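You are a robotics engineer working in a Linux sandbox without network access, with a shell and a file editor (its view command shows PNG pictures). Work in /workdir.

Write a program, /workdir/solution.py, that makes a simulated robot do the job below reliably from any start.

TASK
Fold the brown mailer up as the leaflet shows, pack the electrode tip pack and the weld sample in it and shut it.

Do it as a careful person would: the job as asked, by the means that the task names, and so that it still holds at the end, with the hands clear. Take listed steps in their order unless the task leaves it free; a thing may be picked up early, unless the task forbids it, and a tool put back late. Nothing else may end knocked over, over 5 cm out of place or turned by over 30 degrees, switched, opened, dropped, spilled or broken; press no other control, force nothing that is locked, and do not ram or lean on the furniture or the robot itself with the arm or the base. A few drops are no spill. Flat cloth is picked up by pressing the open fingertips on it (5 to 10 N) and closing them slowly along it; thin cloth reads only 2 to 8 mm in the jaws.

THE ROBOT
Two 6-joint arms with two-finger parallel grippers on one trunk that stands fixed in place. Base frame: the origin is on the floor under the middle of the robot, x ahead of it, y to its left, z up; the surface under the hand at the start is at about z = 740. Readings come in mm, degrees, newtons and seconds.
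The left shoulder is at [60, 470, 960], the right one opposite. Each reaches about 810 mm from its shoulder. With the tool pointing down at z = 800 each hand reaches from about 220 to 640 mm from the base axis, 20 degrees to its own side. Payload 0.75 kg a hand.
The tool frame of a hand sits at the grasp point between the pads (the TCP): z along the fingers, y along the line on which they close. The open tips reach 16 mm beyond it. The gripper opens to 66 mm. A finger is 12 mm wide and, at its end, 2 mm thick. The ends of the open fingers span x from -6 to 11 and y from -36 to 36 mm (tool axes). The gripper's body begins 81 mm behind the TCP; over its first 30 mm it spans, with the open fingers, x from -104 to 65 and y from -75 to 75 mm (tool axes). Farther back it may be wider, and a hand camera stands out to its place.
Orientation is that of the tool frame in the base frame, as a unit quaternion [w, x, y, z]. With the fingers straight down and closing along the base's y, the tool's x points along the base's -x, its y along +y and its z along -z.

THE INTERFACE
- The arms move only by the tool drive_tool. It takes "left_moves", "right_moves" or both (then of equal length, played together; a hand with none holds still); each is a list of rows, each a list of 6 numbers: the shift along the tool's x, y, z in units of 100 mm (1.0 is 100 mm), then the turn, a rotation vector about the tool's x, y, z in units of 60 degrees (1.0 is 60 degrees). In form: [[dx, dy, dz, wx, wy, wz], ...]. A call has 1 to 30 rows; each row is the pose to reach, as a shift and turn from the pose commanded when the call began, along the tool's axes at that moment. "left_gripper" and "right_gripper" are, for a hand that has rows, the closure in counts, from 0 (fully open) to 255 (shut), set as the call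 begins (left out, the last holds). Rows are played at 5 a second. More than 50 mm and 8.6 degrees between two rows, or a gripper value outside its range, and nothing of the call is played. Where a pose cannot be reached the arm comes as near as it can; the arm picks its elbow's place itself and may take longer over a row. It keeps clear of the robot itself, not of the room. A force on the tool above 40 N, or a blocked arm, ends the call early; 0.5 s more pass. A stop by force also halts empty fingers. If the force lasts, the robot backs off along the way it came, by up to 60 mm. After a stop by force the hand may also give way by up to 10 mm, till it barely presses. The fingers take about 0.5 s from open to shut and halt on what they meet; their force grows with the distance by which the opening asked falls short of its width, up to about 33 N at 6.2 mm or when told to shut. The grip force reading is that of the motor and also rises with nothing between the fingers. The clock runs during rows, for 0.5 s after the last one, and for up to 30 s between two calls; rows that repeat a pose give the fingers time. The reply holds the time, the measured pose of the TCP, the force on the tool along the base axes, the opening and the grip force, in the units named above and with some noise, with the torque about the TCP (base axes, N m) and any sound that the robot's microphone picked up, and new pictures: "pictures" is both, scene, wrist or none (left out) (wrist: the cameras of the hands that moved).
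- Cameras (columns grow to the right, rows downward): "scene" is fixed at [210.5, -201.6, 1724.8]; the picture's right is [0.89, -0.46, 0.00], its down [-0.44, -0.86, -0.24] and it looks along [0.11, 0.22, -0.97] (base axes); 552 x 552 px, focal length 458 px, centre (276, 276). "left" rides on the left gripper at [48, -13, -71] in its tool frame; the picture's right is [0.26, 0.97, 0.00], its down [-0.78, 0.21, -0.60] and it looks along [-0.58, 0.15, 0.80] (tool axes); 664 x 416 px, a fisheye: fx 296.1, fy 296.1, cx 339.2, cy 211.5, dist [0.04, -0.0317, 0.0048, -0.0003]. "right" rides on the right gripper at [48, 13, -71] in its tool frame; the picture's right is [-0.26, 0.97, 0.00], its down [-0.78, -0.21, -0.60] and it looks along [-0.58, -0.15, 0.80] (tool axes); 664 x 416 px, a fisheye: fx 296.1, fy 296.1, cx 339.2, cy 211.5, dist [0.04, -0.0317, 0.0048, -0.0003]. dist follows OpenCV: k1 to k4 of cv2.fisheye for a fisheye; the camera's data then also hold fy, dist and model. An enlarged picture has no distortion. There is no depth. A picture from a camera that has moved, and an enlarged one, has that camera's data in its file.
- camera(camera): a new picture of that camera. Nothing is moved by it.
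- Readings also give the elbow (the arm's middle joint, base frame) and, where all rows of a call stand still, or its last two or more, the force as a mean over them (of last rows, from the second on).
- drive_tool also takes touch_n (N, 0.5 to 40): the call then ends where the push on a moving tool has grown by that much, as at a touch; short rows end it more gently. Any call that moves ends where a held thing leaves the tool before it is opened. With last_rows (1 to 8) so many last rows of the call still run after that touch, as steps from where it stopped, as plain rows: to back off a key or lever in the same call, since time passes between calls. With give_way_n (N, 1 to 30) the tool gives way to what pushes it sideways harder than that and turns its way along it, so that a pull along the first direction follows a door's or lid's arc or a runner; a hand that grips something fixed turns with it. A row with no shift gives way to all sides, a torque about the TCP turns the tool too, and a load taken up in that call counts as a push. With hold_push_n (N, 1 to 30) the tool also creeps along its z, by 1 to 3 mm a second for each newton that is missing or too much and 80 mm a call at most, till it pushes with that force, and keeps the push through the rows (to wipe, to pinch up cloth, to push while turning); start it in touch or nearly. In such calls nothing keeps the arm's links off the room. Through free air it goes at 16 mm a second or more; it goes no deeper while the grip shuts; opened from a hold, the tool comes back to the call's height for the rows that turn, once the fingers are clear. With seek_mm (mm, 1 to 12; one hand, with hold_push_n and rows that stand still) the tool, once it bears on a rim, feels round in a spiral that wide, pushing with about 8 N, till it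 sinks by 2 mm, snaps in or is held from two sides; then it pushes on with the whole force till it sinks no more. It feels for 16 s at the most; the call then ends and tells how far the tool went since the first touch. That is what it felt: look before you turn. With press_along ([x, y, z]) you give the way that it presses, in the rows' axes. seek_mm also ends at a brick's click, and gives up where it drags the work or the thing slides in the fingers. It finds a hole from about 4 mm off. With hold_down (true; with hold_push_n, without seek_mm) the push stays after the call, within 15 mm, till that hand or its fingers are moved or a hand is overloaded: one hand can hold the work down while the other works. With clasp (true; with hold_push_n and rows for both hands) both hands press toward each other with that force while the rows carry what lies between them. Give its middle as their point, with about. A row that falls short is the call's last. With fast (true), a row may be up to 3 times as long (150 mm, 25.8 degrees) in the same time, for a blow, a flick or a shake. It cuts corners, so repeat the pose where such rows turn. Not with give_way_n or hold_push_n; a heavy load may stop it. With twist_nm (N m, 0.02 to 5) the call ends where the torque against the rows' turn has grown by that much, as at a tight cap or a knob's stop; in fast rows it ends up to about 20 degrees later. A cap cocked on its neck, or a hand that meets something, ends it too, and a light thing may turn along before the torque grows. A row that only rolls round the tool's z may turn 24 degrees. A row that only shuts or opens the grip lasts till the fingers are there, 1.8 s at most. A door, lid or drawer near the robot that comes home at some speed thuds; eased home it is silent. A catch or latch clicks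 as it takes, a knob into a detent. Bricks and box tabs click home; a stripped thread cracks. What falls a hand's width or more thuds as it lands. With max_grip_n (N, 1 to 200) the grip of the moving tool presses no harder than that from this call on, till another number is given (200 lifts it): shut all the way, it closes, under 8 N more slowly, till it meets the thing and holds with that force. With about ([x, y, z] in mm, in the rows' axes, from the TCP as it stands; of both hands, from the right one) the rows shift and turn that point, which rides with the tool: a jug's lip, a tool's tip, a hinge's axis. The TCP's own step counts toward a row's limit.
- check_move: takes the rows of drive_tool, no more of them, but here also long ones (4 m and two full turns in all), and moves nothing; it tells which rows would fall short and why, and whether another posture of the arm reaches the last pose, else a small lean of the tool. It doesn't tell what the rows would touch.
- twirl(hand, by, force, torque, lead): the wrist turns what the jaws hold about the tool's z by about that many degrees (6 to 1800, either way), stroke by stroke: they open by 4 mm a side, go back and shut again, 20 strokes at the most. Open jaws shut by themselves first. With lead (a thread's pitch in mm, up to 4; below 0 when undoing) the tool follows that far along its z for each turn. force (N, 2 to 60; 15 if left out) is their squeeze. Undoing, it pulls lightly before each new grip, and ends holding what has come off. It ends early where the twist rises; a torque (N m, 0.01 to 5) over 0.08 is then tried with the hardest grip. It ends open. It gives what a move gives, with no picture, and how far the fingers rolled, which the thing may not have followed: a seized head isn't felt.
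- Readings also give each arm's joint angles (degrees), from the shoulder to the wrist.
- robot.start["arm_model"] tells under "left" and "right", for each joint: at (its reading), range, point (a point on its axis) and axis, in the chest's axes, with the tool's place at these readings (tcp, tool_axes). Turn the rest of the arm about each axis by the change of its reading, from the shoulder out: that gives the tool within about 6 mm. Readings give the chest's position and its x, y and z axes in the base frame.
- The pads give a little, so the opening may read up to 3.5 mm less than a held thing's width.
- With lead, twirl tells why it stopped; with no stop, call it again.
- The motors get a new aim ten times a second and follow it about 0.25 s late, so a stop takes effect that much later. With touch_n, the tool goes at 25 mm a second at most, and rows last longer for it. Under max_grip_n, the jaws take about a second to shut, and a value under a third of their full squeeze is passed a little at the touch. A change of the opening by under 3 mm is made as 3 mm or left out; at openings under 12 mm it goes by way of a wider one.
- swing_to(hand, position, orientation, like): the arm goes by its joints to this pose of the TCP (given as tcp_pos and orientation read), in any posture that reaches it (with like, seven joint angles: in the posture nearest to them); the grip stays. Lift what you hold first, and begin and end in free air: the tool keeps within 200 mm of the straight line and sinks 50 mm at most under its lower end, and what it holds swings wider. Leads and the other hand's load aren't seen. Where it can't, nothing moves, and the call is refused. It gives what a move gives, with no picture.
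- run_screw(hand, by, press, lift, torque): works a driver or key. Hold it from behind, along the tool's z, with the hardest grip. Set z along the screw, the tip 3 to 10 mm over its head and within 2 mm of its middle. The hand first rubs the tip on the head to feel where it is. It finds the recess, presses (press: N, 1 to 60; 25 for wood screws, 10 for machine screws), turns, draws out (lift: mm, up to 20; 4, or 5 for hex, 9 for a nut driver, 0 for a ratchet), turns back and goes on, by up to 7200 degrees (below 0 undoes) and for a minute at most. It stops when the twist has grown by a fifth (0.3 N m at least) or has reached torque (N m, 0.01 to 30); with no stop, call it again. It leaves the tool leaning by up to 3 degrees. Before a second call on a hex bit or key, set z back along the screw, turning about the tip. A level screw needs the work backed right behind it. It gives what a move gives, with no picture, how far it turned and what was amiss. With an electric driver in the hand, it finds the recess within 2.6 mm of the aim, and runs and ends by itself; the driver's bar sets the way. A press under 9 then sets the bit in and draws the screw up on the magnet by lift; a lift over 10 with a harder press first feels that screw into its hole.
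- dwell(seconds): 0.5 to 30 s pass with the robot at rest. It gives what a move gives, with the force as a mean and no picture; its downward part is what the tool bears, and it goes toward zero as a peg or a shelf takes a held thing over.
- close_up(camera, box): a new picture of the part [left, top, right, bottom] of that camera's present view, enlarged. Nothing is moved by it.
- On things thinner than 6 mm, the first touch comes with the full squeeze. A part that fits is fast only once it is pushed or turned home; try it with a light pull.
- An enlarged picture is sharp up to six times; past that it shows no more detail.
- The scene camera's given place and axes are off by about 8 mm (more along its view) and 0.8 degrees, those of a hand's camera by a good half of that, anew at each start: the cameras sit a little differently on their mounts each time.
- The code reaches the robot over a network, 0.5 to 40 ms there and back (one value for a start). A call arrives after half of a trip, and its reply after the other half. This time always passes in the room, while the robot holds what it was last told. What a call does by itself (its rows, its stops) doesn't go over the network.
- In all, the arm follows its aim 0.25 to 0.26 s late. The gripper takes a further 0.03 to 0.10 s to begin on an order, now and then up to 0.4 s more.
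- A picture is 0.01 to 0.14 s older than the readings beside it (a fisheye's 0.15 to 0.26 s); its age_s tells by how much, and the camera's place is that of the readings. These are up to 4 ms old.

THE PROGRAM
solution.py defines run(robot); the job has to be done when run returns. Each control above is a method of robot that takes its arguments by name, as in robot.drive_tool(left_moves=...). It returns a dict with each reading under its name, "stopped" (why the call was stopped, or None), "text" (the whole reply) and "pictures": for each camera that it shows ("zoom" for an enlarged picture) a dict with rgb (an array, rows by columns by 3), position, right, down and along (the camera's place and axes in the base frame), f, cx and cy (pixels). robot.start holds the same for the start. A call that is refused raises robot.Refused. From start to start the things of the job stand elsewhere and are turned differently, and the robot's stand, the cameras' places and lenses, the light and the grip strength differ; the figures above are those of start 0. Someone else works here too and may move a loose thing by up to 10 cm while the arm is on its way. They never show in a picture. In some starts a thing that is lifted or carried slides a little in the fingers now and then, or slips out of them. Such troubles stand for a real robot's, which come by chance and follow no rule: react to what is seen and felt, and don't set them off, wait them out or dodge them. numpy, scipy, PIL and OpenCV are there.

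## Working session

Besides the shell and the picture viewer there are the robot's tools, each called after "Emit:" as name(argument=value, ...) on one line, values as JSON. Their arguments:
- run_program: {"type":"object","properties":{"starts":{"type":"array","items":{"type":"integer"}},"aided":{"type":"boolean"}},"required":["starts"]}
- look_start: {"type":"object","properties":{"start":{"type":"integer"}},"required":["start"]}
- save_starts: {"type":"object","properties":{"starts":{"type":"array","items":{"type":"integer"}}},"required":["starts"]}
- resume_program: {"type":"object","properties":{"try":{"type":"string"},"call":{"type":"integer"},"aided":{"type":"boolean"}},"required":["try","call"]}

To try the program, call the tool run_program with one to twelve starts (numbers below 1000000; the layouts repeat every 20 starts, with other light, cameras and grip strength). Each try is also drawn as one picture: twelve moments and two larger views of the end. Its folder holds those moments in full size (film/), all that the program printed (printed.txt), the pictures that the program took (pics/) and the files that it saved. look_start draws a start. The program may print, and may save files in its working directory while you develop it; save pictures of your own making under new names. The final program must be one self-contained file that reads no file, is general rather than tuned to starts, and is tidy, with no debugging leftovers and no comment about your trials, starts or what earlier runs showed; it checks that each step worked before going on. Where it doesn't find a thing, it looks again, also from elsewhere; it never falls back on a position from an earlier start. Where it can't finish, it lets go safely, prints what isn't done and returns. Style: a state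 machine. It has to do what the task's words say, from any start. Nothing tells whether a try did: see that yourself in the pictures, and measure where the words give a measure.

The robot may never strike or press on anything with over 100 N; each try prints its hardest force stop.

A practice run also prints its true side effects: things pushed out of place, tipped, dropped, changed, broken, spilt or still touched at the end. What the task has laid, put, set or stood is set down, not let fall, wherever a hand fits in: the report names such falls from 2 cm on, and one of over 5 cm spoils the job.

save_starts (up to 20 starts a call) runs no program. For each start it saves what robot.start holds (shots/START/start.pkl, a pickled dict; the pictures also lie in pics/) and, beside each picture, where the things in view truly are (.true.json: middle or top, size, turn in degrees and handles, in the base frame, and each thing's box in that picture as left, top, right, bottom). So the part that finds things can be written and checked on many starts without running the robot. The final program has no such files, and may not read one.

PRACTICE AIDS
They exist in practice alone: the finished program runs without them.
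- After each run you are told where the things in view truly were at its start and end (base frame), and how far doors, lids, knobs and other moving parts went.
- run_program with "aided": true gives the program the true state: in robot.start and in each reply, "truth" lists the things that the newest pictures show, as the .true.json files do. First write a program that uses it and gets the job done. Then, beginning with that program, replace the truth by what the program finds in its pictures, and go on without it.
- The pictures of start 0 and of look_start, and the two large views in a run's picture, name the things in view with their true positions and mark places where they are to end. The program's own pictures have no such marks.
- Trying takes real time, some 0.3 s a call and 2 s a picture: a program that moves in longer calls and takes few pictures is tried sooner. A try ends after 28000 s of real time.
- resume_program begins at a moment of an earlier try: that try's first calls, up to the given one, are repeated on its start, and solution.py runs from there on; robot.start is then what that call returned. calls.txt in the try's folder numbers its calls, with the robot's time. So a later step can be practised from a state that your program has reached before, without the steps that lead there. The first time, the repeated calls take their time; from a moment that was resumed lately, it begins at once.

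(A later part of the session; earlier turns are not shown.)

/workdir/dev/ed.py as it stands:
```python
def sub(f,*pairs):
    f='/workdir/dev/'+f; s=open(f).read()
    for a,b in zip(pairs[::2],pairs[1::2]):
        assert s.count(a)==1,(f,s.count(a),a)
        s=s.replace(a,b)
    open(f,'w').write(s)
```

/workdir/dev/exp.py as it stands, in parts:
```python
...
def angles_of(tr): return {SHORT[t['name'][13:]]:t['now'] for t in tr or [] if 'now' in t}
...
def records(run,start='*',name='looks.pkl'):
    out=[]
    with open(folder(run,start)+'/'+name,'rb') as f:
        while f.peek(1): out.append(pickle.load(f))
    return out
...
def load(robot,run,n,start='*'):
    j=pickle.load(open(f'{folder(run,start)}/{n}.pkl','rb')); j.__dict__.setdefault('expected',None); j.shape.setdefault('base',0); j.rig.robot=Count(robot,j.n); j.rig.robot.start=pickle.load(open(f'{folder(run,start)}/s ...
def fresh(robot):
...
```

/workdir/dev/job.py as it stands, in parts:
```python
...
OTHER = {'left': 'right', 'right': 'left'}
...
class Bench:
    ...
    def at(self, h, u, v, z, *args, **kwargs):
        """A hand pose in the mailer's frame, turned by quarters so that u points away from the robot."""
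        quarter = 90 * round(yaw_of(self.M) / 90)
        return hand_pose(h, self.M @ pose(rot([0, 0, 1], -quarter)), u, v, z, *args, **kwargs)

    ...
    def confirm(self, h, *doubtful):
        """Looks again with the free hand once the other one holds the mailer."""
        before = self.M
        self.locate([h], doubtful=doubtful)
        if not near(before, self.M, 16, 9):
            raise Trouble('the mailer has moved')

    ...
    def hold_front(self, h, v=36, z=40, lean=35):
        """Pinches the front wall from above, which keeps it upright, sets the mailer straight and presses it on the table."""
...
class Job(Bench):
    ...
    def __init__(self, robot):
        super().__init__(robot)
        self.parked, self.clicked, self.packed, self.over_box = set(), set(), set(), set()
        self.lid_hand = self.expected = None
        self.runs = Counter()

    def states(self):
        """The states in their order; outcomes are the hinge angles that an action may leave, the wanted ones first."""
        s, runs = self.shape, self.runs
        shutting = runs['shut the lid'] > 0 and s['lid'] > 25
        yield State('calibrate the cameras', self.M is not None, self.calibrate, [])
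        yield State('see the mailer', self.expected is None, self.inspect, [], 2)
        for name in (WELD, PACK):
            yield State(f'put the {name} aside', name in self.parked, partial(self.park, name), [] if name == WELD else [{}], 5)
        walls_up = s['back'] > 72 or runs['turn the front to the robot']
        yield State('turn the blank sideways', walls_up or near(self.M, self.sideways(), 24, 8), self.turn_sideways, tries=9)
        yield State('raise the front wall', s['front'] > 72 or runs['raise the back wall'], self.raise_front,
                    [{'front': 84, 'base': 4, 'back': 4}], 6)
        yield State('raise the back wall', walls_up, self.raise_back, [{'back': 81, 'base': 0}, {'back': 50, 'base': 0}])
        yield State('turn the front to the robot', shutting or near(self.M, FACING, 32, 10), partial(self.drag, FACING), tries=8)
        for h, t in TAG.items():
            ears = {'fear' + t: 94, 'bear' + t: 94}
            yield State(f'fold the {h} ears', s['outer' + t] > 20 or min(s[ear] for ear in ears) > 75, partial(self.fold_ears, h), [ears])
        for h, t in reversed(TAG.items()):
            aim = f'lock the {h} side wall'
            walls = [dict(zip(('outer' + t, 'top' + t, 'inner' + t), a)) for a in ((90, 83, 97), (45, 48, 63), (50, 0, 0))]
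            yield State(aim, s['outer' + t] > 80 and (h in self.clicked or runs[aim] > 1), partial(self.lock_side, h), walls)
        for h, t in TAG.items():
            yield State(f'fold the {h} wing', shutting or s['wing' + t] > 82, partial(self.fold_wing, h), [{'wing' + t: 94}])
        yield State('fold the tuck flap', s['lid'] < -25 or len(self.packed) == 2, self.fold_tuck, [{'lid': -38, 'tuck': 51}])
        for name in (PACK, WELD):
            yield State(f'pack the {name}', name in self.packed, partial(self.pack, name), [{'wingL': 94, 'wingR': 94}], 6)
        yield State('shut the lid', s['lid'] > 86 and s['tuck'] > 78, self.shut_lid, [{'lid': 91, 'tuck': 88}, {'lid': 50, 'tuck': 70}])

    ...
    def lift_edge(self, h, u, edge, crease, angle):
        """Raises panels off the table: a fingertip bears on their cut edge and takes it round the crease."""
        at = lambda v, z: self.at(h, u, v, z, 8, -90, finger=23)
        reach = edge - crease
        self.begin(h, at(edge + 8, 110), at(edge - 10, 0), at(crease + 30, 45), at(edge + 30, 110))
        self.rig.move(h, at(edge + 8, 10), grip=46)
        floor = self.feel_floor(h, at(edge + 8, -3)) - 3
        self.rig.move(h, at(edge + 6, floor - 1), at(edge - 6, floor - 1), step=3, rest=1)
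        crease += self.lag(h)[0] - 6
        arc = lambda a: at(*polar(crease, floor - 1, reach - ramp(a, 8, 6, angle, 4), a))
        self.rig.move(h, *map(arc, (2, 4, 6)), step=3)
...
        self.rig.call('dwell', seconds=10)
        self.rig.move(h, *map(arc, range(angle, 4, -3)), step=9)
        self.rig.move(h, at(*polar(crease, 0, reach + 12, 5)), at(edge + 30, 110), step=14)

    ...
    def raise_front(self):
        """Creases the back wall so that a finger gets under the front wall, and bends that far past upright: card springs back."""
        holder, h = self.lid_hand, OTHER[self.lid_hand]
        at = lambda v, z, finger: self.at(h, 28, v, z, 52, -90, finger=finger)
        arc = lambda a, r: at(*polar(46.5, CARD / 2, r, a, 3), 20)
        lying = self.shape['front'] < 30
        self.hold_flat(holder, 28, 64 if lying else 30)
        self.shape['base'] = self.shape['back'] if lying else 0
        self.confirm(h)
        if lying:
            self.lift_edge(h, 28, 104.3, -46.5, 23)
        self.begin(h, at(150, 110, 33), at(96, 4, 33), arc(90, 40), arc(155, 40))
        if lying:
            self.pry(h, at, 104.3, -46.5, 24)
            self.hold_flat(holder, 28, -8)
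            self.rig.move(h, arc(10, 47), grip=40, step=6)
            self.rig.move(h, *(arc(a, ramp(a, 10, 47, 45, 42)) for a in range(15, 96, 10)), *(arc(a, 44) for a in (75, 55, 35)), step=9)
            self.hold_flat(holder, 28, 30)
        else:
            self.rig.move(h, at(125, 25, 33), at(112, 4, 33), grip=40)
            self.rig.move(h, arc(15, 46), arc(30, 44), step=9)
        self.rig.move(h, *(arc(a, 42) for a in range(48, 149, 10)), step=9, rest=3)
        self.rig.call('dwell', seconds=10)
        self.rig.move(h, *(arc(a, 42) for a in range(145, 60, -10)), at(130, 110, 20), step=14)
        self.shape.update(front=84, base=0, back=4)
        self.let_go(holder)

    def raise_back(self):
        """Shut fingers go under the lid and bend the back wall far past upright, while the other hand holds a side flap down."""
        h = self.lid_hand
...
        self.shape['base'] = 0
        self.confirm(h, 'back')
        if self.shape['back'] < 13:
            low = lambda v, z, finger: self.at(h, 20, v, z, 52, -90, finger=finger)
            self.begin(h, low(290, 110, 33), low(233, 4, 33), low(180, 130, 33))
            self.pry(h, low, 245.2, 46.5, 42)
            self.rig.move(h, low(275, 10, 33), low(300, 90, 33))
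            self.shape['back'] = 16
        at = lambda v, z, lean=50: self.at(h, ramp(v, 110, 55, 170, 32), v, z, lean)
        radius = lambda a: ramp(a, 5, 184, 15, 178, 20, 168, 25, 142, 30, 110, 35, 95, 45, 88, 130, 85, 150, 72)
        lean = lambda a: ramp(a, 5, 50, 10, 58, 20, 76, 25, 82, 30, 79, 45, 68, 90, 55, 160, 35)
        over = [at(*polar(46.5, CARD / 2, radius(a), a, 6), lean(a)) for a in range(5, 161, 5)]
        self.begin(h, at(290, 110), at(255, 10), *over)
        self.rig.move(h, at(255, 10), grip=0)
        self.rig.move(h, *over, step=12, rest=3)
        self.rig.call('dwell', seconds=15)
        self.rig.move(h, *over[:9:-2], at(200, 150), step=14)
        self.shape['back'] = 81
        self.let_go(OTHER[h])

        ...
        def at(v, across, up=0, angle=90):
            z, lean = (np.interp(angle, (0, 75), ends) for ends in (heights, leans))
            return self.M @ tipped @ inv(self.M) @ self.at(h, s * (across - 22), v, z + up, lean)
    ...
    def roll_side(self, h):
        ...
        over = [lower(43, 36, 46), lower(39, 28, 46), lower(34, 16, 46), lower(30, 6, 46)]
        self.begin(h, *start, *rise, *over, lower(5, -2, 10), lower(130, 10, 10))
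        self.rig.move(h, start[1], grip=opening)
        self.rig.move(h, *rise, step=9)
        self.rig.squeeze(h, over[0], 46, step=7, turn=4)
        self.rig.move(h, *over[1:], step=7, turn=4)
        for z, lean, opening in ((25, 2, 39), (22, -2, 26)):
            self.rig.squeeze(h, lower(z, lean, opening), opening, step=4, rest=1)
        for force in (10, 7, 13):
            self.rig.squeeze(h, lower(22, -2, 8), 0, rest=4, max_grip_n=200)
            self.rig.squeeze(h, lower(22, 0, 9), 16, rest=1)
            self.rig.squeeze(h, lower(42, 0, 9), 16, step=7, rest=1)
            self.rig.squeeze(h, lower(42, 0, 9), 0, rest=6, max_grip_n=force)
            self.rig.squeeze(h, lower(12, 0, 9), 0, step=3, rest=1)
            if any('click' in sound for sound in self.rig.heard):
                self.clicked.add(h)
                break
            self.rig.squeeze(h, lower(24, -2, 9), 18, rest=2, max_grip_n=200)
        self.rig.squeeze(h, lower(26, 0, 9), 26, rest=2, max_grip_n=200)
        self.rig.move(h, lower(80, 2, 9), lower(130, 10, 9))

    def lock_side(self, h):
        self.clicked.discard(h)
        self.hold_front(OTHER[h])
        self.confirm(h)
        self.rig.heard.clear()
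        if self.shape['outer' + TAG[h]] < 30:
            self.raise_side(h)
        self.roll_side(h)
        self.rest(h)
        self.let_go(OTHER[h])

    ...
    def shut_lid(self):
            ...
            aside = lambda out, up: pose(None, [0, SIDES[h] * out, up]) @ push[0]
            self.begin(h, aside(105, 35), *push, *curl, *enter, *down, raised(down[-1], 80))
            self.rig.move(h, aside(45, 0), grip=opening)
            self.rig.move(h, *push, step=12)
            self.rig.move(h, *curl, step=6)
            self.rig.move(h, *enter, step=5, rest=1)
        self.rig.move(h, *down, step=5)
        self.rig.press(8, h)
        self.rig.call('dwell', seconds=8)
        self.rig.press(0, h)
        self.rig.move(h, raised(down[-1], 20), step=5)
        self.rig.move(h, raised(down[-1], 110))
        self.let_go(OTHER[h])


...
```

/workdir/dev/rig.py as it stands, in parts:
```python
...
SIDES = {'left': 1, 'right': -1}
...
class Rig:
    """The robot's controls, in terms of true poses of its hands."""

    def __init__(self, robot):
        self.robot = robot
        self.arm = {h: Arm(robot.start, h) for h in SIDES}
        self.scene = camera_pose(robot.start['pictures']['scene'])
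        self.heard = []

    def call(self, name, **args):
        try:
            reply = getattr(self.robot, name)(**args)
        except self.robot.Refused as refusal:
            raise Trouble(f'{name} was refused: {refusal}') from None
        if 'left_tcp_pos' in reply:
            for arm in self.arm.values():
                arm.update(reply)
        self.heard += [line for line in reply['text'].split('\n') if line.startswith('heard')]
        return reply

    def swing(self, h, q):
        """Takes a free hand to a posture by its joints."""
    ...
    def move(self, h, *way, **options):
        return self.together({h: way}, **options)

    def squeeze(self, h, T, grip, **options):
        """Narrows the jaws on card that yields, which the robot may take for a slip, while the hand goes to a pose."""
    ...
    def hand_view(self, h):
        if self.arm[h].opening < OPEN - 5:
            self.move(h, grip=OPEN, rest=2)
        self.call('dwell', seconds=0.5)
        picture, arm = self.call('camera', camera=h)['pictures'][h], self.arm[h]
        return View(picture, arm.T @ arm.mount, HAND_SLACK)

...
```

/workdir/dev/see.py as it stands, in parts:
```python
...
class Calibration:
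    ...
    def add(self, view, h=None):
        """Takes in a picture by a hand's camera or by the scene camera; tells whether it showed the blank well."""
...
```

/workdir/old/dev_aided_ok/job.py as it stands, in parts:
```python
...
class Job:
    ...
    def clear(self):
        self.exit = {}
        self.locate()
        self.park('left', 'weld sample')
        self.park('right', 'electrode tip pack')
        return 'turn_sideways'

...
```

```bash
cd /workdir; cat > /tmp/ang.py <<'E'
import sys; sys.path.insert(0,'/workdir/dev')
from exp import *
keys=sys.argv[3].split(',')
for s in sys.argv[2].split(','):
    out=[]
    for r in records(int(sys.argv[1]),s):
        if r['kind']!='locate': continue
        A=angles_of(sum((x['truth'] or [] for x in r['seen']),[]))
        if A.get('back',0)>30 : out.append(f"{r['seen'][-1]['n']}:"+'/'.join(f'{A.get(k,-99):.0f}' for k in keys))
    print(s,*out)
E
python3 /tmp/ang.py 61 2 back,front; python3 /tmp/ang.py 53 21,24,30,33 back,front
```

```text
2 203:88/74 219:83/84 228:82/90 252:84/-99 261:83/89 285:85/-99 294:83/89
21 198:84/82 215:78/82 223:77/90 247:80/-99 255:79/88 279:81/-99 287:80/89 324:88/89 332:88/89 369:89/90 377:90/90 403:90/90 429:90/90 449:89/90 470:89/89 491:89/89 498:89/89 520:91/89
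24 261:88/83 278:82/84 286:82/89 310:86/-99 318:85/89 337:86/-99 345:85/89 364:83/-99 372:82/89 396:84/-99 404:82/89 440:88/90 448:89/90 485:90/90 493:90/90 519:90/90 545:90/90 565:89/90 586:89/89 607:89/89 614:89/89 623:89/89 630:89/89 639:89/89 646:89/89 655:89/89 662:89/90 671:90/90
30 200:86/82 217:81/83 225:80/90 249:82/-99 257:81/88 281:83/-99 289:82/88 325:88/89 333:88/90 369:89/90 377:89/90 403:90/90 429:90/90 449:89/90 470:89/89 491:89/89 498:89/89 520:91/89
33 291:86/84 307:82/84 315:81/90 339:82/-99 347:81/89 371:82/-99 379:82/87 415:88/89 423:88/90 459:89/90 467:90/90 493:90/90 519:90/90 539:89/90 560:89/89 581:89/89 588:89/89 610:91/89
```

```bash
cd /workdir; cat > /tmp/e4.py <<'E'
import sys; sys.path.insert(0,'/workdir/dev')
from ed import sub
sub('job.py',
'''        for force in (10, 7, 13):
            self.rig.squeeze(h, lower(22, -2, 8), 0, rest=4, max_grip_n=200)
            self.rig.squeeze(h, lower(22, 0, 9), 16, rest=1)
            self.rig.squeeze(h, lower(42, 0, 9), 16, step=7, rest=1)
            self.rig.squeeze(h, lower(42, 0, 9), 0, rest=6, max_grip_n=force)
            self.rig.squeeze(h, lower(12, 0, 9), 0, step=3, rest=1)
            if any('click' in sound for sound in self.rig.heard):
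                self.clicked.add(h)
                break
            self.rig.squeeze(h, lower(24, -2, 9), 18, rest=2, max_grip_n=200)
        self.rig.squeeze(h, lower(26, 0, 9), 26, rest=2, max_grip_n=200)
        self.rig.move(h, lower(80, 2, 9), lower(130, 10, 9))
''','''        self.seat_tab(h, lower)
        self.rig.squeeze(h, lower(28, 0, 9), 26, rest=2, max_grip_n=200)
        self.rig.move(h, lower(80, 2, 9), lower(130, 10, 9))

    def seat_tab(self, h, at):
        """Squeezes the rolled wall flat, grips it near its top and strokes it down until the tab is heard to click."""
        for force in (10, 13, 7):
            self.rig.squeeze(h, at(22, -2, 8), 0, rest=4, max_grip_n=200)
            self.rig.squeeze(h, at(22, 0, 9), 16, rest=1)
            self.rig.squeeze(h, at(42, 0, 9), 16, step=7, rest=1)
            self.rig.squeeze(h, at(42, 0, 9), 0, rest=6, max_grip_n=force)
            for z in (30, 24, 18, 13):
                self.rig.squeeze(h, at(z, 0, 9), 0, step=3, rest=1)
                if h in self.rig.clicked:
                    return
            self.rig.squeeze(h, at(24, -2, 9), 18, rest=2, max_grip_n=200)
''',
'''        self.clicked.discard(h)
        self.hold_front(OTHER[h])
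        self.confirm(h)
        self.rig.heard.clear()
''','''        self.rig.clicked.discard(h)
        self.hold_front(OTHER[h])
        self.confirm(h)
''',
'self.parked, self.clicked, self.packed, self.over_box = set(), set(), set(), set()','self.parked, self.packed, self.over_box = set(), set(), set()',
'(h in self.clicked or','(h in self.rig.clicked or',
'''        self.rig.call('dwell', seconds=15)
''','''        self.rig.wait(50)
''',
'''        self.rig.move(h, *(arc(a, 42) for a in range(48, 149, 10)), step=9, rest=3)
        self.rig.call('dwell', seconds=10)
''','''        self.rig.move(h, *(arc(a, 42) for a in range(48, 149, 10)), step=9, rest=3)
        self.rig.wait(12)
''',
"self.rig.call('dwell', seconds=10)","self.rig.wait(10)",
"self.rig.call('dwell', seconds=8)","self.rig.wait(8)",
"walls_up = s['back'] > 72 or","walls_up = s['back'] > 86 - 5 * runs['raise the back wall'] or",
)
sub('rig.py',
'        self.heard = []\n','        self.clicked = set()\n',
'''        self.heard += [line for line in reply['text'].split('\\n') if line.startswith('heard')]
        return reply
''','''        if 'heard: click' in reply['text']:
            self.clicked |= {h for h in SIDES if h + '_moves' in args}
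        return reply

    def wait(self, seconds):
        while seconds > 0:
            self.call('dwell', seconds=min(seconds, 30))
            seconds -= 30
''',
"        self.call('dwell', seconds=0.5)\n","        self.wait(0.5)\n",
'''    """The robot's controls, in terms of true poses of its hands."""''','''    """The robot's controls, in terms of true poses of its hands; clicked holds the hands at whose move a click was heard."""''')
sub('exp.py',"j.__dict__.setdefault('expected',None);","j.rig.__dict__.setdefault('clicked',set());")
E
python3 /tmp/e4.py; grep -rh "heard" runs/05[0-3]*/log.txt runs/04*/log.txt | sed 's/.*heard/heard/' | sort | uniq -c
```

```text
      8 heard: click
      2 heard: click stops so far: 1, the hardest at 40 N
```

```bash
cd /workdir; ls; cat /tmp/fresh.py; wc -l dev/*.py; cat /tmp/dryall.sh; cat /tmp/lg.sh; cat /tmp/ang.py
```

```text
dev
old
pics
runs
shots
solution.py
solution_v1.py
start0
view
import sys; sys.path.insert(0,'/workdir/dev')
from exp import *
def run(robot):
    fresh(robot).go()
    1 dev/after.py
   25 dev/build.py
  113 dev/dry.py
    6 dev/ed.py
  145 dev/exp.py
  108 dev/geo.py
  675 dev/job.py
   15 dev/maps.py
   48 dev/model.py
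    7 dev/plate.py
   14 dev/probe.py
   11 dev/reach.py
  271 dev/rig.py
  260 dev/see.py
   11 dev/sil.py
   53 dev/vis0.py
 1763 total
cd /workdir
printf '%s\n' "$@" | xargs -P 2 -I{} sh -c 'python3 dev/dry.py {} > /tmp/d{}.txt 2>&1'
for i in "$@"; do grep -v -e 'rail-inner[RL]=.$' -e 'fold_tuck r: rail-tuck=1 wrist-tuck=7$' -e 'raise_back .: cam-table=7 rail-tuck=7 cam-tuck=1$' /tmp/d$i.txt; done
# compact view of logs: lg.sh run start...
r=$(printf %03d $1); shift
for s in "$@"; do echo "== $s"; grep -v -e '^   flat' -e '^   hold' -e 'stops so' /workdir/runs/${r}_start$s/log.txt | sed -E 's/ the / /g; s/ +/ /g; s/\[ /[/g; s/ \]/]/g' | cut -c1-170 | awk '/^\[/{printf "\n"} {printf "%s",$0}' ; echo; done
import sys; sys.path.insert(0,'/workdir/dev')
from exp import *
keys=sys.argv[3].split(',')
for s in sys.argv[2].split(','):
    out=[]
    for r in records(int(sys.argv[1]),s):
        if r['kind']!='locate': continue
        A=angles_of(sum((x['truth'] or [] for x in r['seen']),[]))
        if A.get('back',0)>30 : out.append(f"{r['seen'][-1]['n']}:"+'/'.join(f'{A.get(k,-99):.0f}' for k in keys))
    print(s,*out)
```

```bash
cd /workdir; cat dev/job.py
```

```text
from rig import *

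# ---------------------------------------------------------------- the job

BENCH = pose(None, [0, 0, TABLE])
OTHER = {'left': 'right', 'right': 'left'}
TAG = {'left': 'L', 'right': 'R'}
FACING = flat(380, 0, -90)
LID_CREASE = (47.5, 59.3)
LID = 89.6
# For each kind of flap: the side it is swept from, its crease, and the finger's heights and leans before and after.
# The finger climbs on a back ear, or the back wall would tip forward and jam the ear on the floor.
FLAPS = {'fear': (1, 79.9, (24, 24), (50, 50)), 'bear': (-1, 79.9, (23, 36), (56, 64)), 'wing': (-1, 72, (88, 88), (66, 66))}
PACK, WELD = 'electrode tip pack', 'weld sample'
GRIP_WIDTH = {PACK: 50, WELD: 24}
RELEASE_Z = {PACK: 19, WELD: 29}
# The front and the top of the robot's plate, and points on a shut hand's hull.
PLATE = (185.0, 825.0)
HAND = np.array([(x, side * y, TIP - behind) for side in (1, -1) for x, y, behind in (
    (0, 2, 0), (-15, 12, 25), (15, 12, 25), (-24, 23, 50), (22, 23, 50), (-24, 76, 90), (16, 76, 90), (-24, 38, 90),
    (62, 22, 88), (-100, 24, 110), (-118, 24, 137))])
# Distances and tilts from which a hand's camera looks: like the working postures for calibrating, from above otherwise.
CALIBRATION_LOOKS = [(300, dict(lean=12)), (220, dict(lean=35)), (200, dict(lean=55)), (230, dict(lean=40, pitch=-35)),
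                     (200, dict(lean=40, pitch=20)), (220, dict(lean=8, roll=-90)), (220, dict(roll=-90, back=30)),
                     (220, dict(lean=52, roll=-90)), (290, dict(lean=30, roll=-90))]
LOOKS = [(320, dict(lean=20)), (360, dict(lean=25, roll=-90)), (400, dict(lean=25, pitch=15))]
# Places on the flat blank where a fingertip may press to slide it.
SPOTS = np.array([(x, y, 0) for x in (-180, -115, -55, 0, 55, 115, 180) for y in (-25, 0, 25)]
                 + [(x, y, 0) for x in (-50, 0, 50) for y in (-72, 75, 125, 170, 215)])


class Bench:
    """What is known of the things on the table, and the looks and moves that the states share."""

    def __init__(self, robot):
        self.rig = Rig(robot)
        self.arm = self.rig.arm
        self.M = None
        self.shape = dict.fromkeys(PANELS, 0.0)
        self.items, self.exit, self.carried = {}, {}, {}

    def at(self, h, u, v, z, *args, **kwargs):
        """A hand pose in the mailer's frame, turned by quarters so that u points away from the robot."""
        quarter = 90 * round(yaw_of(self.M) / 90)
        return hand_pose(h, self.M @ pose(rot([0, 0, 1], -quarter)), u, v, z, *args, **kwargs)

    def clearance(self, h, postures):
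        """How near a hand comes to the mailer, to things on the table and to the robot's plate as it swings through postures."""
        arm = self.arm[h]
        hull = HAND + np.outer(np.sign(HAND[:, 1]) * (HAND[:, 2] > -60), [0, arm.opening / 2, 0])
        path = [q for a, b in zip(postures, postures[1:]) for q in np.linspace(a, b, int(np.abs(a - b).max() / 3) + 2)]
        P = np.vstack([apply(arm.kin.fk(q + arm.offset), hull) for q in path])
        room = min(P[:, 2].min() - TABLE - 16, np.hypot(*np.maximum(P[:, ::2] - PLATE, 0).T).min())
        return room if self.M is None else min(room, cKDTree(card_points(self.M, self.shape)).query(P)[0].min())

    def begin(self, h, *way):
        """Brings a free hand to the start of a way, in a posture that suits all of it, and lifts it over what lies between."""
        arm = self.arm[h]
        postures = arm.postures(way)
        if not postures:
            raise Trouble(f'the {h} hand cannot follow the way from {way[0][:3, 3].round()}')
        q = postures[0]
        above = lambda T, seed, by: arm.solve(pose(None, [0, SIDES[h] * by / 2, by]) @ T, seed)[0]
        routes = [[q]]
        for by in (50, 100):
            first, last = above(arm.goal, arm.goal_q, by), above(way[0], q, by)
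            routes += [[last, q], [first, q], [first, last, q]]
        enough = min(25, *(self.clearance(h, [end, end]) - 2 for end in (arm.goal_q, q)))
        for step in max(routes, key=lambda route: min(enough, self.clearance(h, [arm.goal_q, *route]))):
            self.rig.swing(h, step)

    def rest(self, h):
        self.begin(h, hand_pose(h, BENCH, 350, 330, 170, lean=10))

    def look(self, h, target, far, tilt):
        """Points a hand's camera at a place, or as near it as the arm reaches, from that far away and takes a picture."""
        for aside in (0, 60, 120):
            T = hand_pose(h, BENCH, 0, 0, 0, **tilt)
            spot = self.arm[h].mount[:3, 3] + far * unit([-0.3, 0, 1])
            T[:3, 3] = target + [-aside / 2, SIDES[h] * aside, 0] - T[:3, :3] @ spot
            T = raised(T, max(TABLE + 70 - T[2, 3], 0))
            if near(T, self.arm[h].goal, 20, 2):
                break
            if self.arm[h].postures([T]):
                self.begin(h, T)
                break
        return self.rig.hand_view(h)

    def locate(self, hands=SIDES, guesses=({},), doubtful=()):
        """Measures where the mailer is and how its panels stand; after a poor fit the hands look from elsewhere and farther round."""
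        middle = apply(self.M, [0, 0, 30])
        hands = sorted(hands, key=lambda h: SIDES[h] * self.arm[h].goal[1, 3])
        for (far, tilt), reach in zip(LOOKS, (120, 200, 320)):
            views = [self.look(h, middle, far, tilt) for h in hands] + [self.rig.scene_view(middle, 150 + reach)]
            fit = fit_mailer(views, self.M, [self.shape | guess for guess in guesses], doubtful, reach)
            if fit:
                self.M, self.shape = fit
                return
        raise Trouble('the mailer was not recognised')

    def confirm(self, h, *doubtful):
        """Looks again with the free hand once the other one holds the mailer."""
        before = self.M
        self.locate([h], doubtful=doubtful)
        if not near(before, self.M, 16, 9):
            raise Trouble('the mailer has moved')

    def survey(self, names):
        """Finds items anywhere on the table; the one that shows more orange is the tip pack."""
        views = []
        for x in (470, 320, 400):
            views += [self.look(h, np.array([x, 270 * k, TABLE]), 380, dict(roll=-90, lean=8)) for h, k in SIDES.items()]
            views.append(self.rig.scene_view())
            if x == 470:
                continue
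            taken, found = card_points(self.M, self.shape), []
            for _ in names:
                fit, item = max((search_item(views, flat(380, y, 0), 210, taken) for y in (-380, 0, 380)), key=lambda f: f[0])
                taken = np.vstack([taken, apply(item, np.mgrid[-50:51:5, -25:26:5, :1].reshape(3, -1).T)])
                found += [item] if fit > 0.65 else []
            if len(found) == len(names):
                found.sort(key=lambda item: -orange_share(views, item))
                self.items.update({name: found[0 if name == PACK else -1] for name in names})
                return
        raise Trouble(f'the {" or the ".join(names)} was not found')

    def hold_flat(self, h, u, v, lean=35, turn=0, grip=25, force=14):
        """Presses two fingertips on a panel that lies on the table; a hand that already presses steps over to the new place."""
        at = lambda out, z: self.at(h, u, v + out, z, lean, turn=turn)
        if self.arm[h].push.any():
            self.rig.press(0, h)
            self.rig.move(h, raised(self.arm[h].goal, 20), step=8)
        else:
            self.begin(h, at(50, 120), at(0, 6), at(0, 60) if turn else at(-75, 6))
        self.exit[h] = [at(0, 12), backed(at(0, 20), 130)]
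        self.rig.move(h, at(0, 60 if turn else 28), at(0, 18), grip=grip)
        self.rig.move(h, at(0, 6), step=4)
        self.rig.press(force, h, inward=3)

    def hold_front(self, h, v=36, z=40, lean=35):
        """Pinches the front wall from above, which keeps it upright, sets the mailer straight and presses it on the table."""
        grasp = self.at(h, -46.5, v, z, lean)
        straight = FACING @ inv(self.M) @ grasp
        self.begin(h, backed(grasp, 115), grasp, straight)
        self.rig.move(h, backed(grasp, 40), grip=40)
        self.rig.move(h, grasp, step=12)
        self.rig.squeeze(h, grasp, 0, rest=4)
        if not self.arm[h].pinching:
            raise Trouble('the jaws missed the front wall')
        self.rig.move(h, straight, step=5, turn=2)
        self.M, self.exit[h] = FACING, [backed(straight, 40), backed(straight, 115)]
        self.rig.press(8, h)

    def hold_rim(self, h):
        """Presses two fingertips on the outer edge of a side wall, where the lid passes them."""
        at = lambda v, z: self.at(h, 0, v, z, 24)
        self.exit[h] = [at(86, 75), at(140, 150)]
        self.begin(h, at(140, 150), at(82, 60))
        self.rig.move(h, at(88, 85), grip=60)
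        self.rig.move(h, at(82, 72), at(82, 61), step=5)
        self.rig.press(20, h, inward=2)
        if self.lag(h)[1] < -7:
            raise Trouble('the fingertips missed the side wall')

    def let_go(self, h):
        self.rig.press(0, h)
        if self.arm[h].pinching:
            self.rig.move(h, grip=30, rest=2)
        self.rig.move(h, *self.exit.pop(h))

    def lag(self, h):
        """How far outward and upward of their goal the fingertips have come to rest."""
        arm = self.arm[h]
        _, y, z = apply(arm.T, [0, 0, TIP]) - apply(arm.goal, [0, 0, TIP])
        return SIDES[h] * y, z

    def back_off(self):
        """After trouble: sets down what is carried, opens the jaws and draws both hands away, the holding one last."""
        for h in sorted(SIDES, key=lambda h: h in self.exit):
            arm = self.arm[h]
            arm.push = np.zeros(3)
            if h in self.carried and arm.opening > 10:
                with suppress(Trouble):
                    self.rig.move(h, *self.carried[h], step=12)
            with suppress(Trouble):
                self.rig.squeeze(h, arm.goal, min(arm.opening + 25, OPEN), max_grip_n=200, rest=2)
            if arm.goal[2, 3] < TABLE + 200:
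                with suppress(Trouble):
                    self.rig.move(h, backed(arm.goal, 50), raised(backed(arm.goal, 80), 30), step=12)
        self.exit, self.carried = {}, {}

    def pick(self, h, name, grasps):
        """Hovers over an item until its picture agrees with where it is thought to be, then grips it; returns the grasp.

        Each entry of grasps holds a hand pose in the item's frame and the poses that are to follow it.
        """
        for _ in range(4):
            item = self.items.pop(name)
            item = flat(*item[:2, 3], wrap(yaw_of(item) - 90, 180))
            ways = ([raised(item @ grasp, 110), item @ grasp, *rest] for grasp, rest in grasps)
            way = next((way for way in ways if self.arm[h].postures(way)), None)
            if way is None:
                raise Trouble(f'the {name} is out of reach')
            self.begin(h, *way)
            views = [self.rig.hand_view(h), self.rig.scene_view(item[:3, 3], 190)]
            fit, seen = search_item(views, item, 120, card_points(self.M, self.shape))
            if fit < 0.6:
                raise Trouble(f'the {name} is not where it was')
            self.items[name] = seen
            seen = flat(*seen[:2, 3], yaw_of(item) + wrap(yaw_of(seen) - 90 - yaw_of(item), 180))
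            if near(seen, item, 15, 12):
                break
        A = seen @ inv(item) @ way[1]
        del self.items[name]
        self.rig.move(h, raised(A, 25))
        self.rig.move(h, A, step=6)
        if self.lag(h)[1] > 4.5:
            raise Trouble(f'the fingers came down on the {name}')
        self.rig.squeeze(h, A, 0, max_grip_n=25, rest=5)
        self.check_grip(h, name)
        return A, way[2:]

    def check_grip(self, h, name):
        if abs(self.arm[h].opening - GRIP_WIDTH[name]) > 6:
            raise Trouble(f'the jaws do not hold the {name}')


class State(NamedTuple):
    aim: str
    done: bool
    action: Callable
    outcomes: list = [{}]
    tries: int = 4


class Job(Bench):
    """The state machine: each state has a test of whether its work is done, and the first one that is not done runs."""

    def __init__(self, robot):
        super().__init__(robot)
        self.parked, self.packed, self.over_box = set(), set(), set()
        self.lid_hand = self.expected = None
        self.runs = Counter()

    def states(self):
        """The states in their order; outcomes are the hinge angles that an action may leave, the wanted ones first."""
        s, runs = self.shape, self.runs
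        shutting = runs['shut the lid'] > 0 and s['lid'] > 25
        yield State('calibrate the cameras', self.M is not None, self.calibrate, [])
        yield State('see the mailer', self.expected is None, self.inspect, [], 2)
        for name in (WELD, PACK):
            yield State(f'put the {name} aside', name in self.parked, partial(self.park, name), [] if name == WELD else [{}], 5)
        walls_up = s['back'] > 86 - 5 * runs['raise the back wall'] or runs['turn the front to the robot']
        yield State('turn the blank sideways', walls_up or near(self.M, self.sideways(), 24, 8), self.turn_sideways, tries=9)
        yield State('raise the front wall', s['front'] > 72 or runs['raise the back wall'], self.raise_front,
                    [{'front': 84, 'base': 4, 'back': 4}], 6)
        yield State('raise the back wall', walls_up, self.raise_back, [{'back': 81, 'base': 0}, {'back': 50, 'base': 0}])
        yield State('turn the front to the robot', shutting or near(self.M, FACING, 32, 10), partial(self.drag, FACING), tries=8)
        for h, t in TAG.items():
            ears = {'fear' + t: 94, 'bear' + t: 94}
            yield State(f'fold the {h} ears', s['outer' + t] > 20 or min(s[ear] for ear in ears) > 75, partial(self.fold_ears, h), [ears])
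        for h, t in reversed(TAG.items()):
            aim = f'lock the {h} side wall'
            walls = [dict(zip(('outer' + t, 'top' + t, 'inner' + t), a)) for a in ((90, 83, 97), (45, 48, 63), (50, 0, 0))]
            yield State(aim, s['outer' + t] > 80 and (h in self.rig.clicked or runs[aim] > 1), partial(self.lock_side, h), walls)
        for h, t in TAG.items():
            yield State(f'fold the {h} wing', shutting or s['wing' + t] > 82, partial(self.fold_wing, h), [{'wing' + t: 94}])
        yield State('fold the tuck flap', s['lid'] < -25 or len(self.packed) == 2, self.fold_tuck, [{'lid': -38, 'tuck': 51}])
        for name in (PACK, WELD):
            yield State(f'pack the {name}', name in self.packed, partial(self.pack, name), [{'wingL': 94, 'wingR': 94}], 6)
        yield State('shut the lid', s['lid'] > 86 and s['tuck'] > 78, self.shut_lid, [{'lid': 91, 'tuck': 88}, {'lid': 50, 'tuck': 70}])

    def step(self, state):
        """Runs a state's action; what it may have done to the mailer, or left undone, is then to be looked at."""
        print(state.aim)
        self.runs[state.aim] += 1
        if state.outcomes:
            unchanged = {name: self.shape[name] for name in state.outcomes[0]}
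            self.expected = state.outcomes + [unchanged] * bool(unchanged)
< truncated lines 280-391 >
...edge - 10, 0), at(crease + 30, 45), at(edge + 30, 110))
        self.rig.move(h, at(edge + 8, 10), grip=46)
        floor = self.feel_floor(h, at(edge + 8, -3)) - 3
        self.rig.move(h, at(edge + 6, floor - 1), at(edge - 6, floor - 1), step=3, rest=1)
        crease += self.lag(h)[0] - 6
        arc = lambda a: at(*polar(crease, floor - 1, reach - ramp(a, 8, 6, angle, 4), a))
        self.rig.move(h, *map(arc, (2, 4, 6)), step=3)
        self.rig.move(h, *map(arc, range(8, angle + 1, 3)), step=6, rest=2)
        self.rig.wait(10)
        self.rig.move(h, *map(arc, range(angle, 4, -3)), step=9)
        self.rig.move(h, at(*polar(crease, 0, reach + 12, 5)), at(edge + 30, 110), step=14)

    def pry(self, h, at, edge, crease, angle):
        """Slips the lower finger under an edge that stands a little off the table, and bends the crease behind it."""
        arc = [at(*polar(crease, 4, edge - crease - 14, a), 33) for a in range(0, angle + 1, 6)]
        self.rig.move(h, at(edge + 20, 25, 33), at(edge + 12, 11, 33), grip=OPEN)
        floor = self.feel_floor(h, at(edge + 12, -2, 33)) - 2
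        self.rig.move(h, at(edge + 12, floor + 1, 33), at(edge - 14, floor + 1, 33), step=5)
        if self.lag(h)[0] > 8:
            raise Trouble('the finger did not get under the card')
        self.rig.move(h, *arc[1:], step=15, rest=10)
        self.rig.move(h, *arc[-2:0:-1], at(edge - 10, 4, 33), step=15)

    def raise_front(self):
        """Creases the back wall so that a finger gets under the front wall, and bends that far past upright: card springs back."""
        holder, h = self.lid_hand, OTHER[self.lid_hand]
        at = lambda v, z, finger: self.at(h, 28, v, z, 52, -90, finger=finger)
        arc = lambda a, r: at(*polar(46.5, CARD / 2, r, a, 3), 20)
        lying = self.shape['front'] < 30
        self.hold_flat(holder, 28, 64 if lying else 30)
        self.shape['base'] = self.shape['back'] if lying else 0
        self.confirm(h)
        if lying:
            self.lift_edge(h, 28, 104.3, -46.5, 23)
        self.begin(h, at(150, 110, 33), at(96, 4, 33), arc(90, 40), arc(155, 40))
        if lying:
            self.pry(h, at, 104.3, -46.5, 24)
            self.hold_flat(holder, 28, -8)
            self.rig.move(h, arc(10, 47), grip=40, step=6)
            self.rig.move(h, *(arc(a, ramp(a, 10, 47, 45, 42)) for a in range(15, 96, 10)), *(arc(a, 44) for a in (75, 55, 35)), step=9)
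            self.hold_flat(holder, 28, 30)
        else:
            self.rig.move(h, at(125, 25, 33), at(112, 4, 33), grip=40)
            self.rig.move(h, arc(15, 46), arc(30, 44), step=9)
        self.rig.move(h, *(arc(a, 42) for a in range(48, 149, 10)), step=9, rest=3)
        self.rig.wait(12)
        self.rig.move(h, *(arc(a, 42) for a in range(145, 60, -10)), at(130, 110, 20), step=14)
        self.shape.update(front=84, base=0, back=4)
        self.let_go(holder)

    def raise_back(self):
        """Shut fingers go under the lid and bend the back wall far past upright, while the other hand holds a side flap down."""
        h = self.lid_hand
        self.hold_flat(OTHER[h], 142, 18, lean=51, turn=-14, grip=0, force=26)
        self.shape['base'] = 0
        self.confirm(h, 'back')
        if self.shape['back'] < 13:
            low = lambda v, z, finger: self.at(h, 20, v, z, 52, -90, finger=finger)
            self.begin(h, low(290, 110, 33), low(233, 4, 33), low(180, 130, 33))
            self.pry(h, low, 245.2, 46.5, 42)
            self.rig.move(h, low(275, 10, 33), low(300, 90, 33))
            self.shape['back'] = 16
        at = lambda v, z, lean=50: self.at(h, ramp(v, 110, 55, 170, 32), v, z, lean)
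        radius = lambda a: ramp(a, 5, 184, 15, 178, 20, 168, 25, 142, 30, 110, 35, 95, 45, 88, 130, 85, 150, 72)
        lean = lambda a: ramp(a, 5, 50, 10, 58, 20, 76, 25, 82, 30, 79, 45, 68, 90, 55, 160, 35)
        over = [at(*polar(46.5, CARD / 2, radius(a), a, 6), lean(a)) for a in range(5, 161, 5)]
        self.begin(h, at(290, 110), at(255, 10), *over)
        self.rig.move(h, at(255, 10), grip=0)
        self.rig.move(h, *over, step=12, rest=3)
        self.rig.wait(50)
        self.rig.move(h, *over[:9:-2], at(200, 150), step=14)
        self.shape['back'] = 81
        self.let_go(OTHER[h])

    def drag(self, goal):
        """Takes the mailer by its front wall to another place on the table."""
        wall = apply(self.M, [0, -46.5, 0])
        h = OTHER[self.lid_hand] if abs(wrap(yaw_of(self.M) + 90)) > 40 else 'left' if wall[1] > 0 else 'right'
        grasp = hand_pose(h, pose(rot([0, 0, 1], 90)), -46.5, 35, 36)
        way = [T @ grasp for T in (self.M, *between(self.M, goal, 8))]
        self.rest(OTHER[h])
        self.begin(h, raised(way[0], 90), *way, raised(way[-1], 90))
        self.rig.move(h, raised(way[0], 35), grip=44)
        self.rig.move(h, way[0], step=12)
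        self.rig.squeeze(h, way[0], 0, rest=4)
        try:
            self.rig.move(h, *way[1:], step=12, turn=4, rest=2)
        finally:
            moved = self.arm[h].T @ inv(grasp)
            self.M = flat(*moved[:2, 3], yaw_of(moved))
        self.rig.move(h, grip=36, rest=2)
        self.rig.move(h, raised(way[-1], 90))

    def fold_flap(self, h, flap):
        """One finger sweeps an ear or a wing round its upright crease; then the jaws pinch it flat on its wall."""
        s, crease, heights, leans = FLAPS[flap]
        tipped = panel_frames(self.shape)['lid'] @ inv(panel_frames({'back': 90})['lid']) if flap == 'wing' else np.eye(4)

        def at(v, across, up=0, angle=90):
            z, lean = (np.interp(angle, (0, 75), ends) for ends in (heights, leans))
            return self.M @ tipped @ inv(self.M) @ self.at(h, s * (across - 22), v, z + up, lean)
        sweep = [at(*polar(crease, -46.5, 29, a, 5), 0, a) for a in range(-45, 121, 15)] + [at(crease - 20, -23.5)]
        self.begin(h, at(190, -72, 70, 0), *sweep, at(150, -20, 70))
        self.rig.move(h, at(140, -72, 5, 0), grip=44)
        self.rig.move(h, *sweep, step=9)
        self.rig.squeeze(h, sweep[-1], 0, rest=8)
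        self.rig.move(h, grip=50, rest=2)
        self.rig.move(h, at(125, -20), at(190, -20, 70), step=14)
        self.shape[flap + TAG[h]] = 94

    def fold_ears(self, h):
        ears = [ear for ear in ('fear', 'bear') if self.shape[ear + TAG[h]] <= 75]
        self.hold_front(OTHER[h])
        self.confirm(h)
        for ear in ears:
            self.fold_flap(h, ear)
        self.let_go(OTHER[h])

    def raise_side(self, h):
        """The holding hand lifts the mailer's front so that a finger gets under the side flap and bends it up."""
        low = lambda v, z: self.at(h, -25, v, z, 52, -90, finger=33)
        arc = lambda a: low(*polar(83.2, CARD / 2, ramp(a, 5, 96, 45, 78), a, 3))
        self.begin(h, low(270, 110), low(180, 4), arc(45), arc(90), arc(35), low(230, 70))
        self.rig.move(h, low(240, 25), low(222, 4), grip=OPEN)
        held = self.arm[OTHER[h]].goal
        self.rig.press(0, OTHER[h])
        self.rig.move(OTHER[h], raised(held, 25), step=8, rest=1)
        self.rig.move(h, low(182, 4), step=8)
        self.rig.move(OTHER[h], held, step=8)
        self.rig.press(8, OTHER[h])
        self.rig.move(h, *(arc(a) for a in range(10, 91, 10)), step=9, rest=4)
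        self.rig.move(h, *(arc(a) for a in range(80, 29, -10)), low(240, 70), step=14)
        self.shape['outer' + TAG[h]] = 48

    def roll_side(self, h):
        """One finger rolls the inner wall over the ears while the other backs the outer wall; then the jaws press the tab home."""
        def at(v, z, lean, finger):
            return self.at(h, ramp(lean, 6, 4, 16, -10), v, z, lean, -90, back=ramp(lean, 10, 32, 28, 0), finger=finger)
        upper = lambda v, z, lean: at(v, z, lean, -23)
        lower = lambda z, lean, opening: at(86.5, z, lean, opening / 2)
        if self.shape['inner' + TAG[h]] < 30:
            opening, start = 46, [upper(225, 100, 55), upper(200, 75, 55)]
            rise = [upper(*polar(83.2, CARD / 2, 97, a, 3), 55) for a in (34, 45, 60, 75, 90)] + [upper(60, 87, 50)]
        else:
            opening, start = OPEN, [at(200, 90, 55, 33), at(160, 20, 55, 33)]
            rise = [at(*polar(83.2, CARD / 2, 47, a, 3), 55, 33) for a in (25, 45, 60, 75, 88)] + [at(86.5, 44, 40, 33)]
        over = [lower(43, 36, 46), lower(39, 28, 46), lower(34, 16, 46), lower(30, 6, 46)]
        self.begin(h, *start, *rise, *over, lower(5, -2, 10), lower(130, 10, 10))
        self.rig.move(h, start[1], grip=opening)
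        self.rig.move(h, *rise, step=9)
        self.rig.squeeze(h, over[0], 46, step=7, turn=4)
        self.rig.move(h, *over[1:], step=7, turn=4)
        for z, lean, opening in ((25, 2, 39), (22, -2, 26)):
            self.rig.squeeze(h, lower(z, lean, opening), opening, step=4, rest=1)
        self.seat_tab(h, lower)
        self.rig.squeeze(h, lower(28, 0, 9), 26, rest=2, max_grip_n=200)
        self.rig.move(h, lower(80, 2, 9), lower(130, 10, 9))

    def seat_tab(self, h, at):
        """Squeezes the rolled wall flat, grips it near its top and strokes it down until the tab is heard to click."""
        for force in (10, 13, 7):
            self.rig.squeeze(h, at(22, -2, 8), 0, rest=4, max_grip_n=200)
            self.rig.squeeze(h, at(22, 0, 9), 16, rest=1)
            self.rig.squeeze(h, at(42, 0, 9), 16, step=7, rest=1)
            self.rig.squeeze(h, at(42, 0, 9), 0, rest=6, max_grip_n=force)
            for z in (30, 24, 18, 13):
                self.rig.squeeze(h, at(z, 0, 9), 0, step=3, rest=1)
                if h in self.rig.clicked:
                    return
            self.rig.squeeze(h, at(24, -2, 9), 18, rest=2, max_grip_n=200)

    def lock_side(self, h):
        self.rig.clicked.discard(h)
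        self.hold_front(OTHER[h])
        self.confirm(h)
        if self.shape['outer' + TAG[h]] < 30:
            self.raise_side(h)
        self.roll_side(h)
        self.rest(h)
        self.let_go(OTHER[h])

    def fold_wing(self, h):
        self.hold_front(OTHER[h], 44, 45, 38)
        self.confirm(h)
        self.fold_flap(h, 'wing')
        self.let_go(OTHER[h])

    def fold_tuck(self):
        """Pinches the tuck flap from above and takes it backward: that folds it, and bends the lid out of the hands' way."""
        h = 'right'
        self.hold_front(OTHER[h], 44, 45, 38)
        self.confirm(h)

        def at(lid, tuck, r=22):
            u, z = polar(*polar(*LID_CREASE, LID, 90 + lid), r, 90 + lid + tuck)
            return self.at(h, u, 30 + 0.5 * (r - 22), z, 28, pitch=lid + tuck)
        now = self.shape['back'] + self.shape['lid'] - 90, self.shape['tuck']
        bend = [at(*now)] + [at(-a, ramp(a, 0, 0, 40, 40, 80, 100)) for a in range(10, 81, 10) if -a < now[0]]
        self.begin(h, at(*now, 100), *bend, at(-45, 57, 100))
        self.rig.move(h, at(*now, 65), grip=50)
        self.rig.move(h, bend[0], step=12)
        self.rig.squeeze(h, bend[0], 0, rest=4)
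        self.rig.move(h, *bend[1:], step=9, rest=10)
        self.rig.move(h, at(-60, 75), at(-45, 57), step=9)
        self.rig.move(h, grip=44, rest=2)
        self.rig.move(h, at(-45, 57, 100))
        self.shape.update(lid=-38, tuck=51)
        self.let_go(OTHER[h])

    # ------------------------------------------------------------ packing and shutting

    def pack(self, name):
        """Carries an item past the front of the wings and sets it down in the mailer, the sample on top of the pack."""
        try:
            h = self.hand_for(name)
        except Trouble:
            if name not in self.over_box:
                raise
            self.packed.add(name)
            return
        self.rest(OTHER[h])
        way = [self.at(h, u, v, z, 12) for u, v, z in ((-30, 200, 30), (-42, 165, 95), (-42, 10, 95), (1, 0, 85))]
        B = self.at(h, 1, 0, RELEASE_Z[name], 12)
        grasps = [hand_pose(h, pose(rot([0, 0, 1], turn)), 0, 0, 9, 12) for turn in (0, 180)]
        A, _ = self.pick(h, name, [(grasp, [*way, B]) for grasp in grasps])
        self.carried[h] = [raised(A, 90), A]
        self.rig.move(h, raised(A, 20), *way[:2], step=16)
        self.check_grip(h, name)
        self.carried[h] = [*way[::-1], raised(A, 20), A]
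        self.over_box.add(name)
        self.rig.move(h, *way[2:], raised(B, 20), step=14)
        self.rig.move(h, B, step=5, rest=1)
        self.check_grip(h, name)
        self.rig.move(h, grip=self.arm[h].opening + 7, max_grip_n=200, rest=2)
        del self.carried[h]
        self.packed.add(name)
        self.rig.move(h, *way[:0:-1], step=16)

    def shut_lid(self):
        """One finger brings the lid down while the other curls the tuck flap in behind the front wall."""
        h, opening = 'right', 44
        self.hold_rim(OTHER[h])
        self.confirm(h)
        on_lid = lambda lid, r, behind=CARD / 2: np.array(polar(*LID_CREASE, r, 90 + lid, behind))
        on_tuck = lambda lid, tuck: np.array(polar(*on_lid(lid, LID, 0), 26, 90 + lid + tuck, CARD / 2))

        def at(point, pitch, lean):
            u, z = polar(*point, 6 * np.sin(np.radians(lean)), 90 + pitch)
            return self.at(h, u, ramp(lean, 45, 40, 70, 55), z, lean, pitch=pitch, turn=SIDES[h] * (-89 - yaw_of(self.M)))

        def shove(lid):
            pitch = ramp(lid, -10, -40, 45, -12)
            return at(polar(*on_tuck(lid, 58), opening / 2, pitch), pitch, ramp(lid, -45, 72, 30, 45))

        def wedge(lid, tuck):
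            lower = on_tuck(lid, tuck)
            upper = min((on_lid(lid, r) for r in range(25, 88)), key=lambda p: abs(np.linalg.norm(p - lower) - opening))
            return at((lower + upper) / 2, np.degrees(np.arctan2(*(upper - lower)[::-1])), 45)
        lid = self.shape['lid']
        push = [shove(a) for a in range(-60, 31, 10) if a > min(lid - 22, 10)]
        curl = [wedge(45, tuck) for tuck in range(60, 121, 15)]
        enter = [wedge(a, 120) for a in (52, 59, 66)]
        down = [wedge(a, tuck) for a, tuck in ((69, 105), (72, 80), (75, 50), (78, 20), (84, 0), (91, 0))]
        if lid > 68 and self.shape['tuck'] > 78:
            self.begin(h, raised(down[-1], 110), down[-1])
            self.rig.move(h, wedge(60, 0), grip=opening)
            down = [wedge(a, 0) for a in (70, 80, 91)]
        else:
            aside = lambda out, up: pose(None, [0, SIDES[h] * out, up]) @ push[0]
            self.begin(h, aside(105, 35), *push, *curl, *enter, *down, raised(down[-1], 80))
            self.rig.move(h, aside(45, 0), grip=opening)
            self.rig.move(h, *push, step=12)
            self.rig.move(h, *curl, step=6)
            self.rig.move(h, *enter, step=5, rest=1)
        self.rig.move(h, *down, step=5)
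        self.rig.press(8, h)
        self.rig.wait(8)
        self.rig.press(0, h)
        self.rig.move(h, raised(down[-1], 20), step=5)
        self.rig.move(h, raised(down[-1], 110))
        self.let_go(OTHER[h])


def run(robot):
    Job(robot).run()
```

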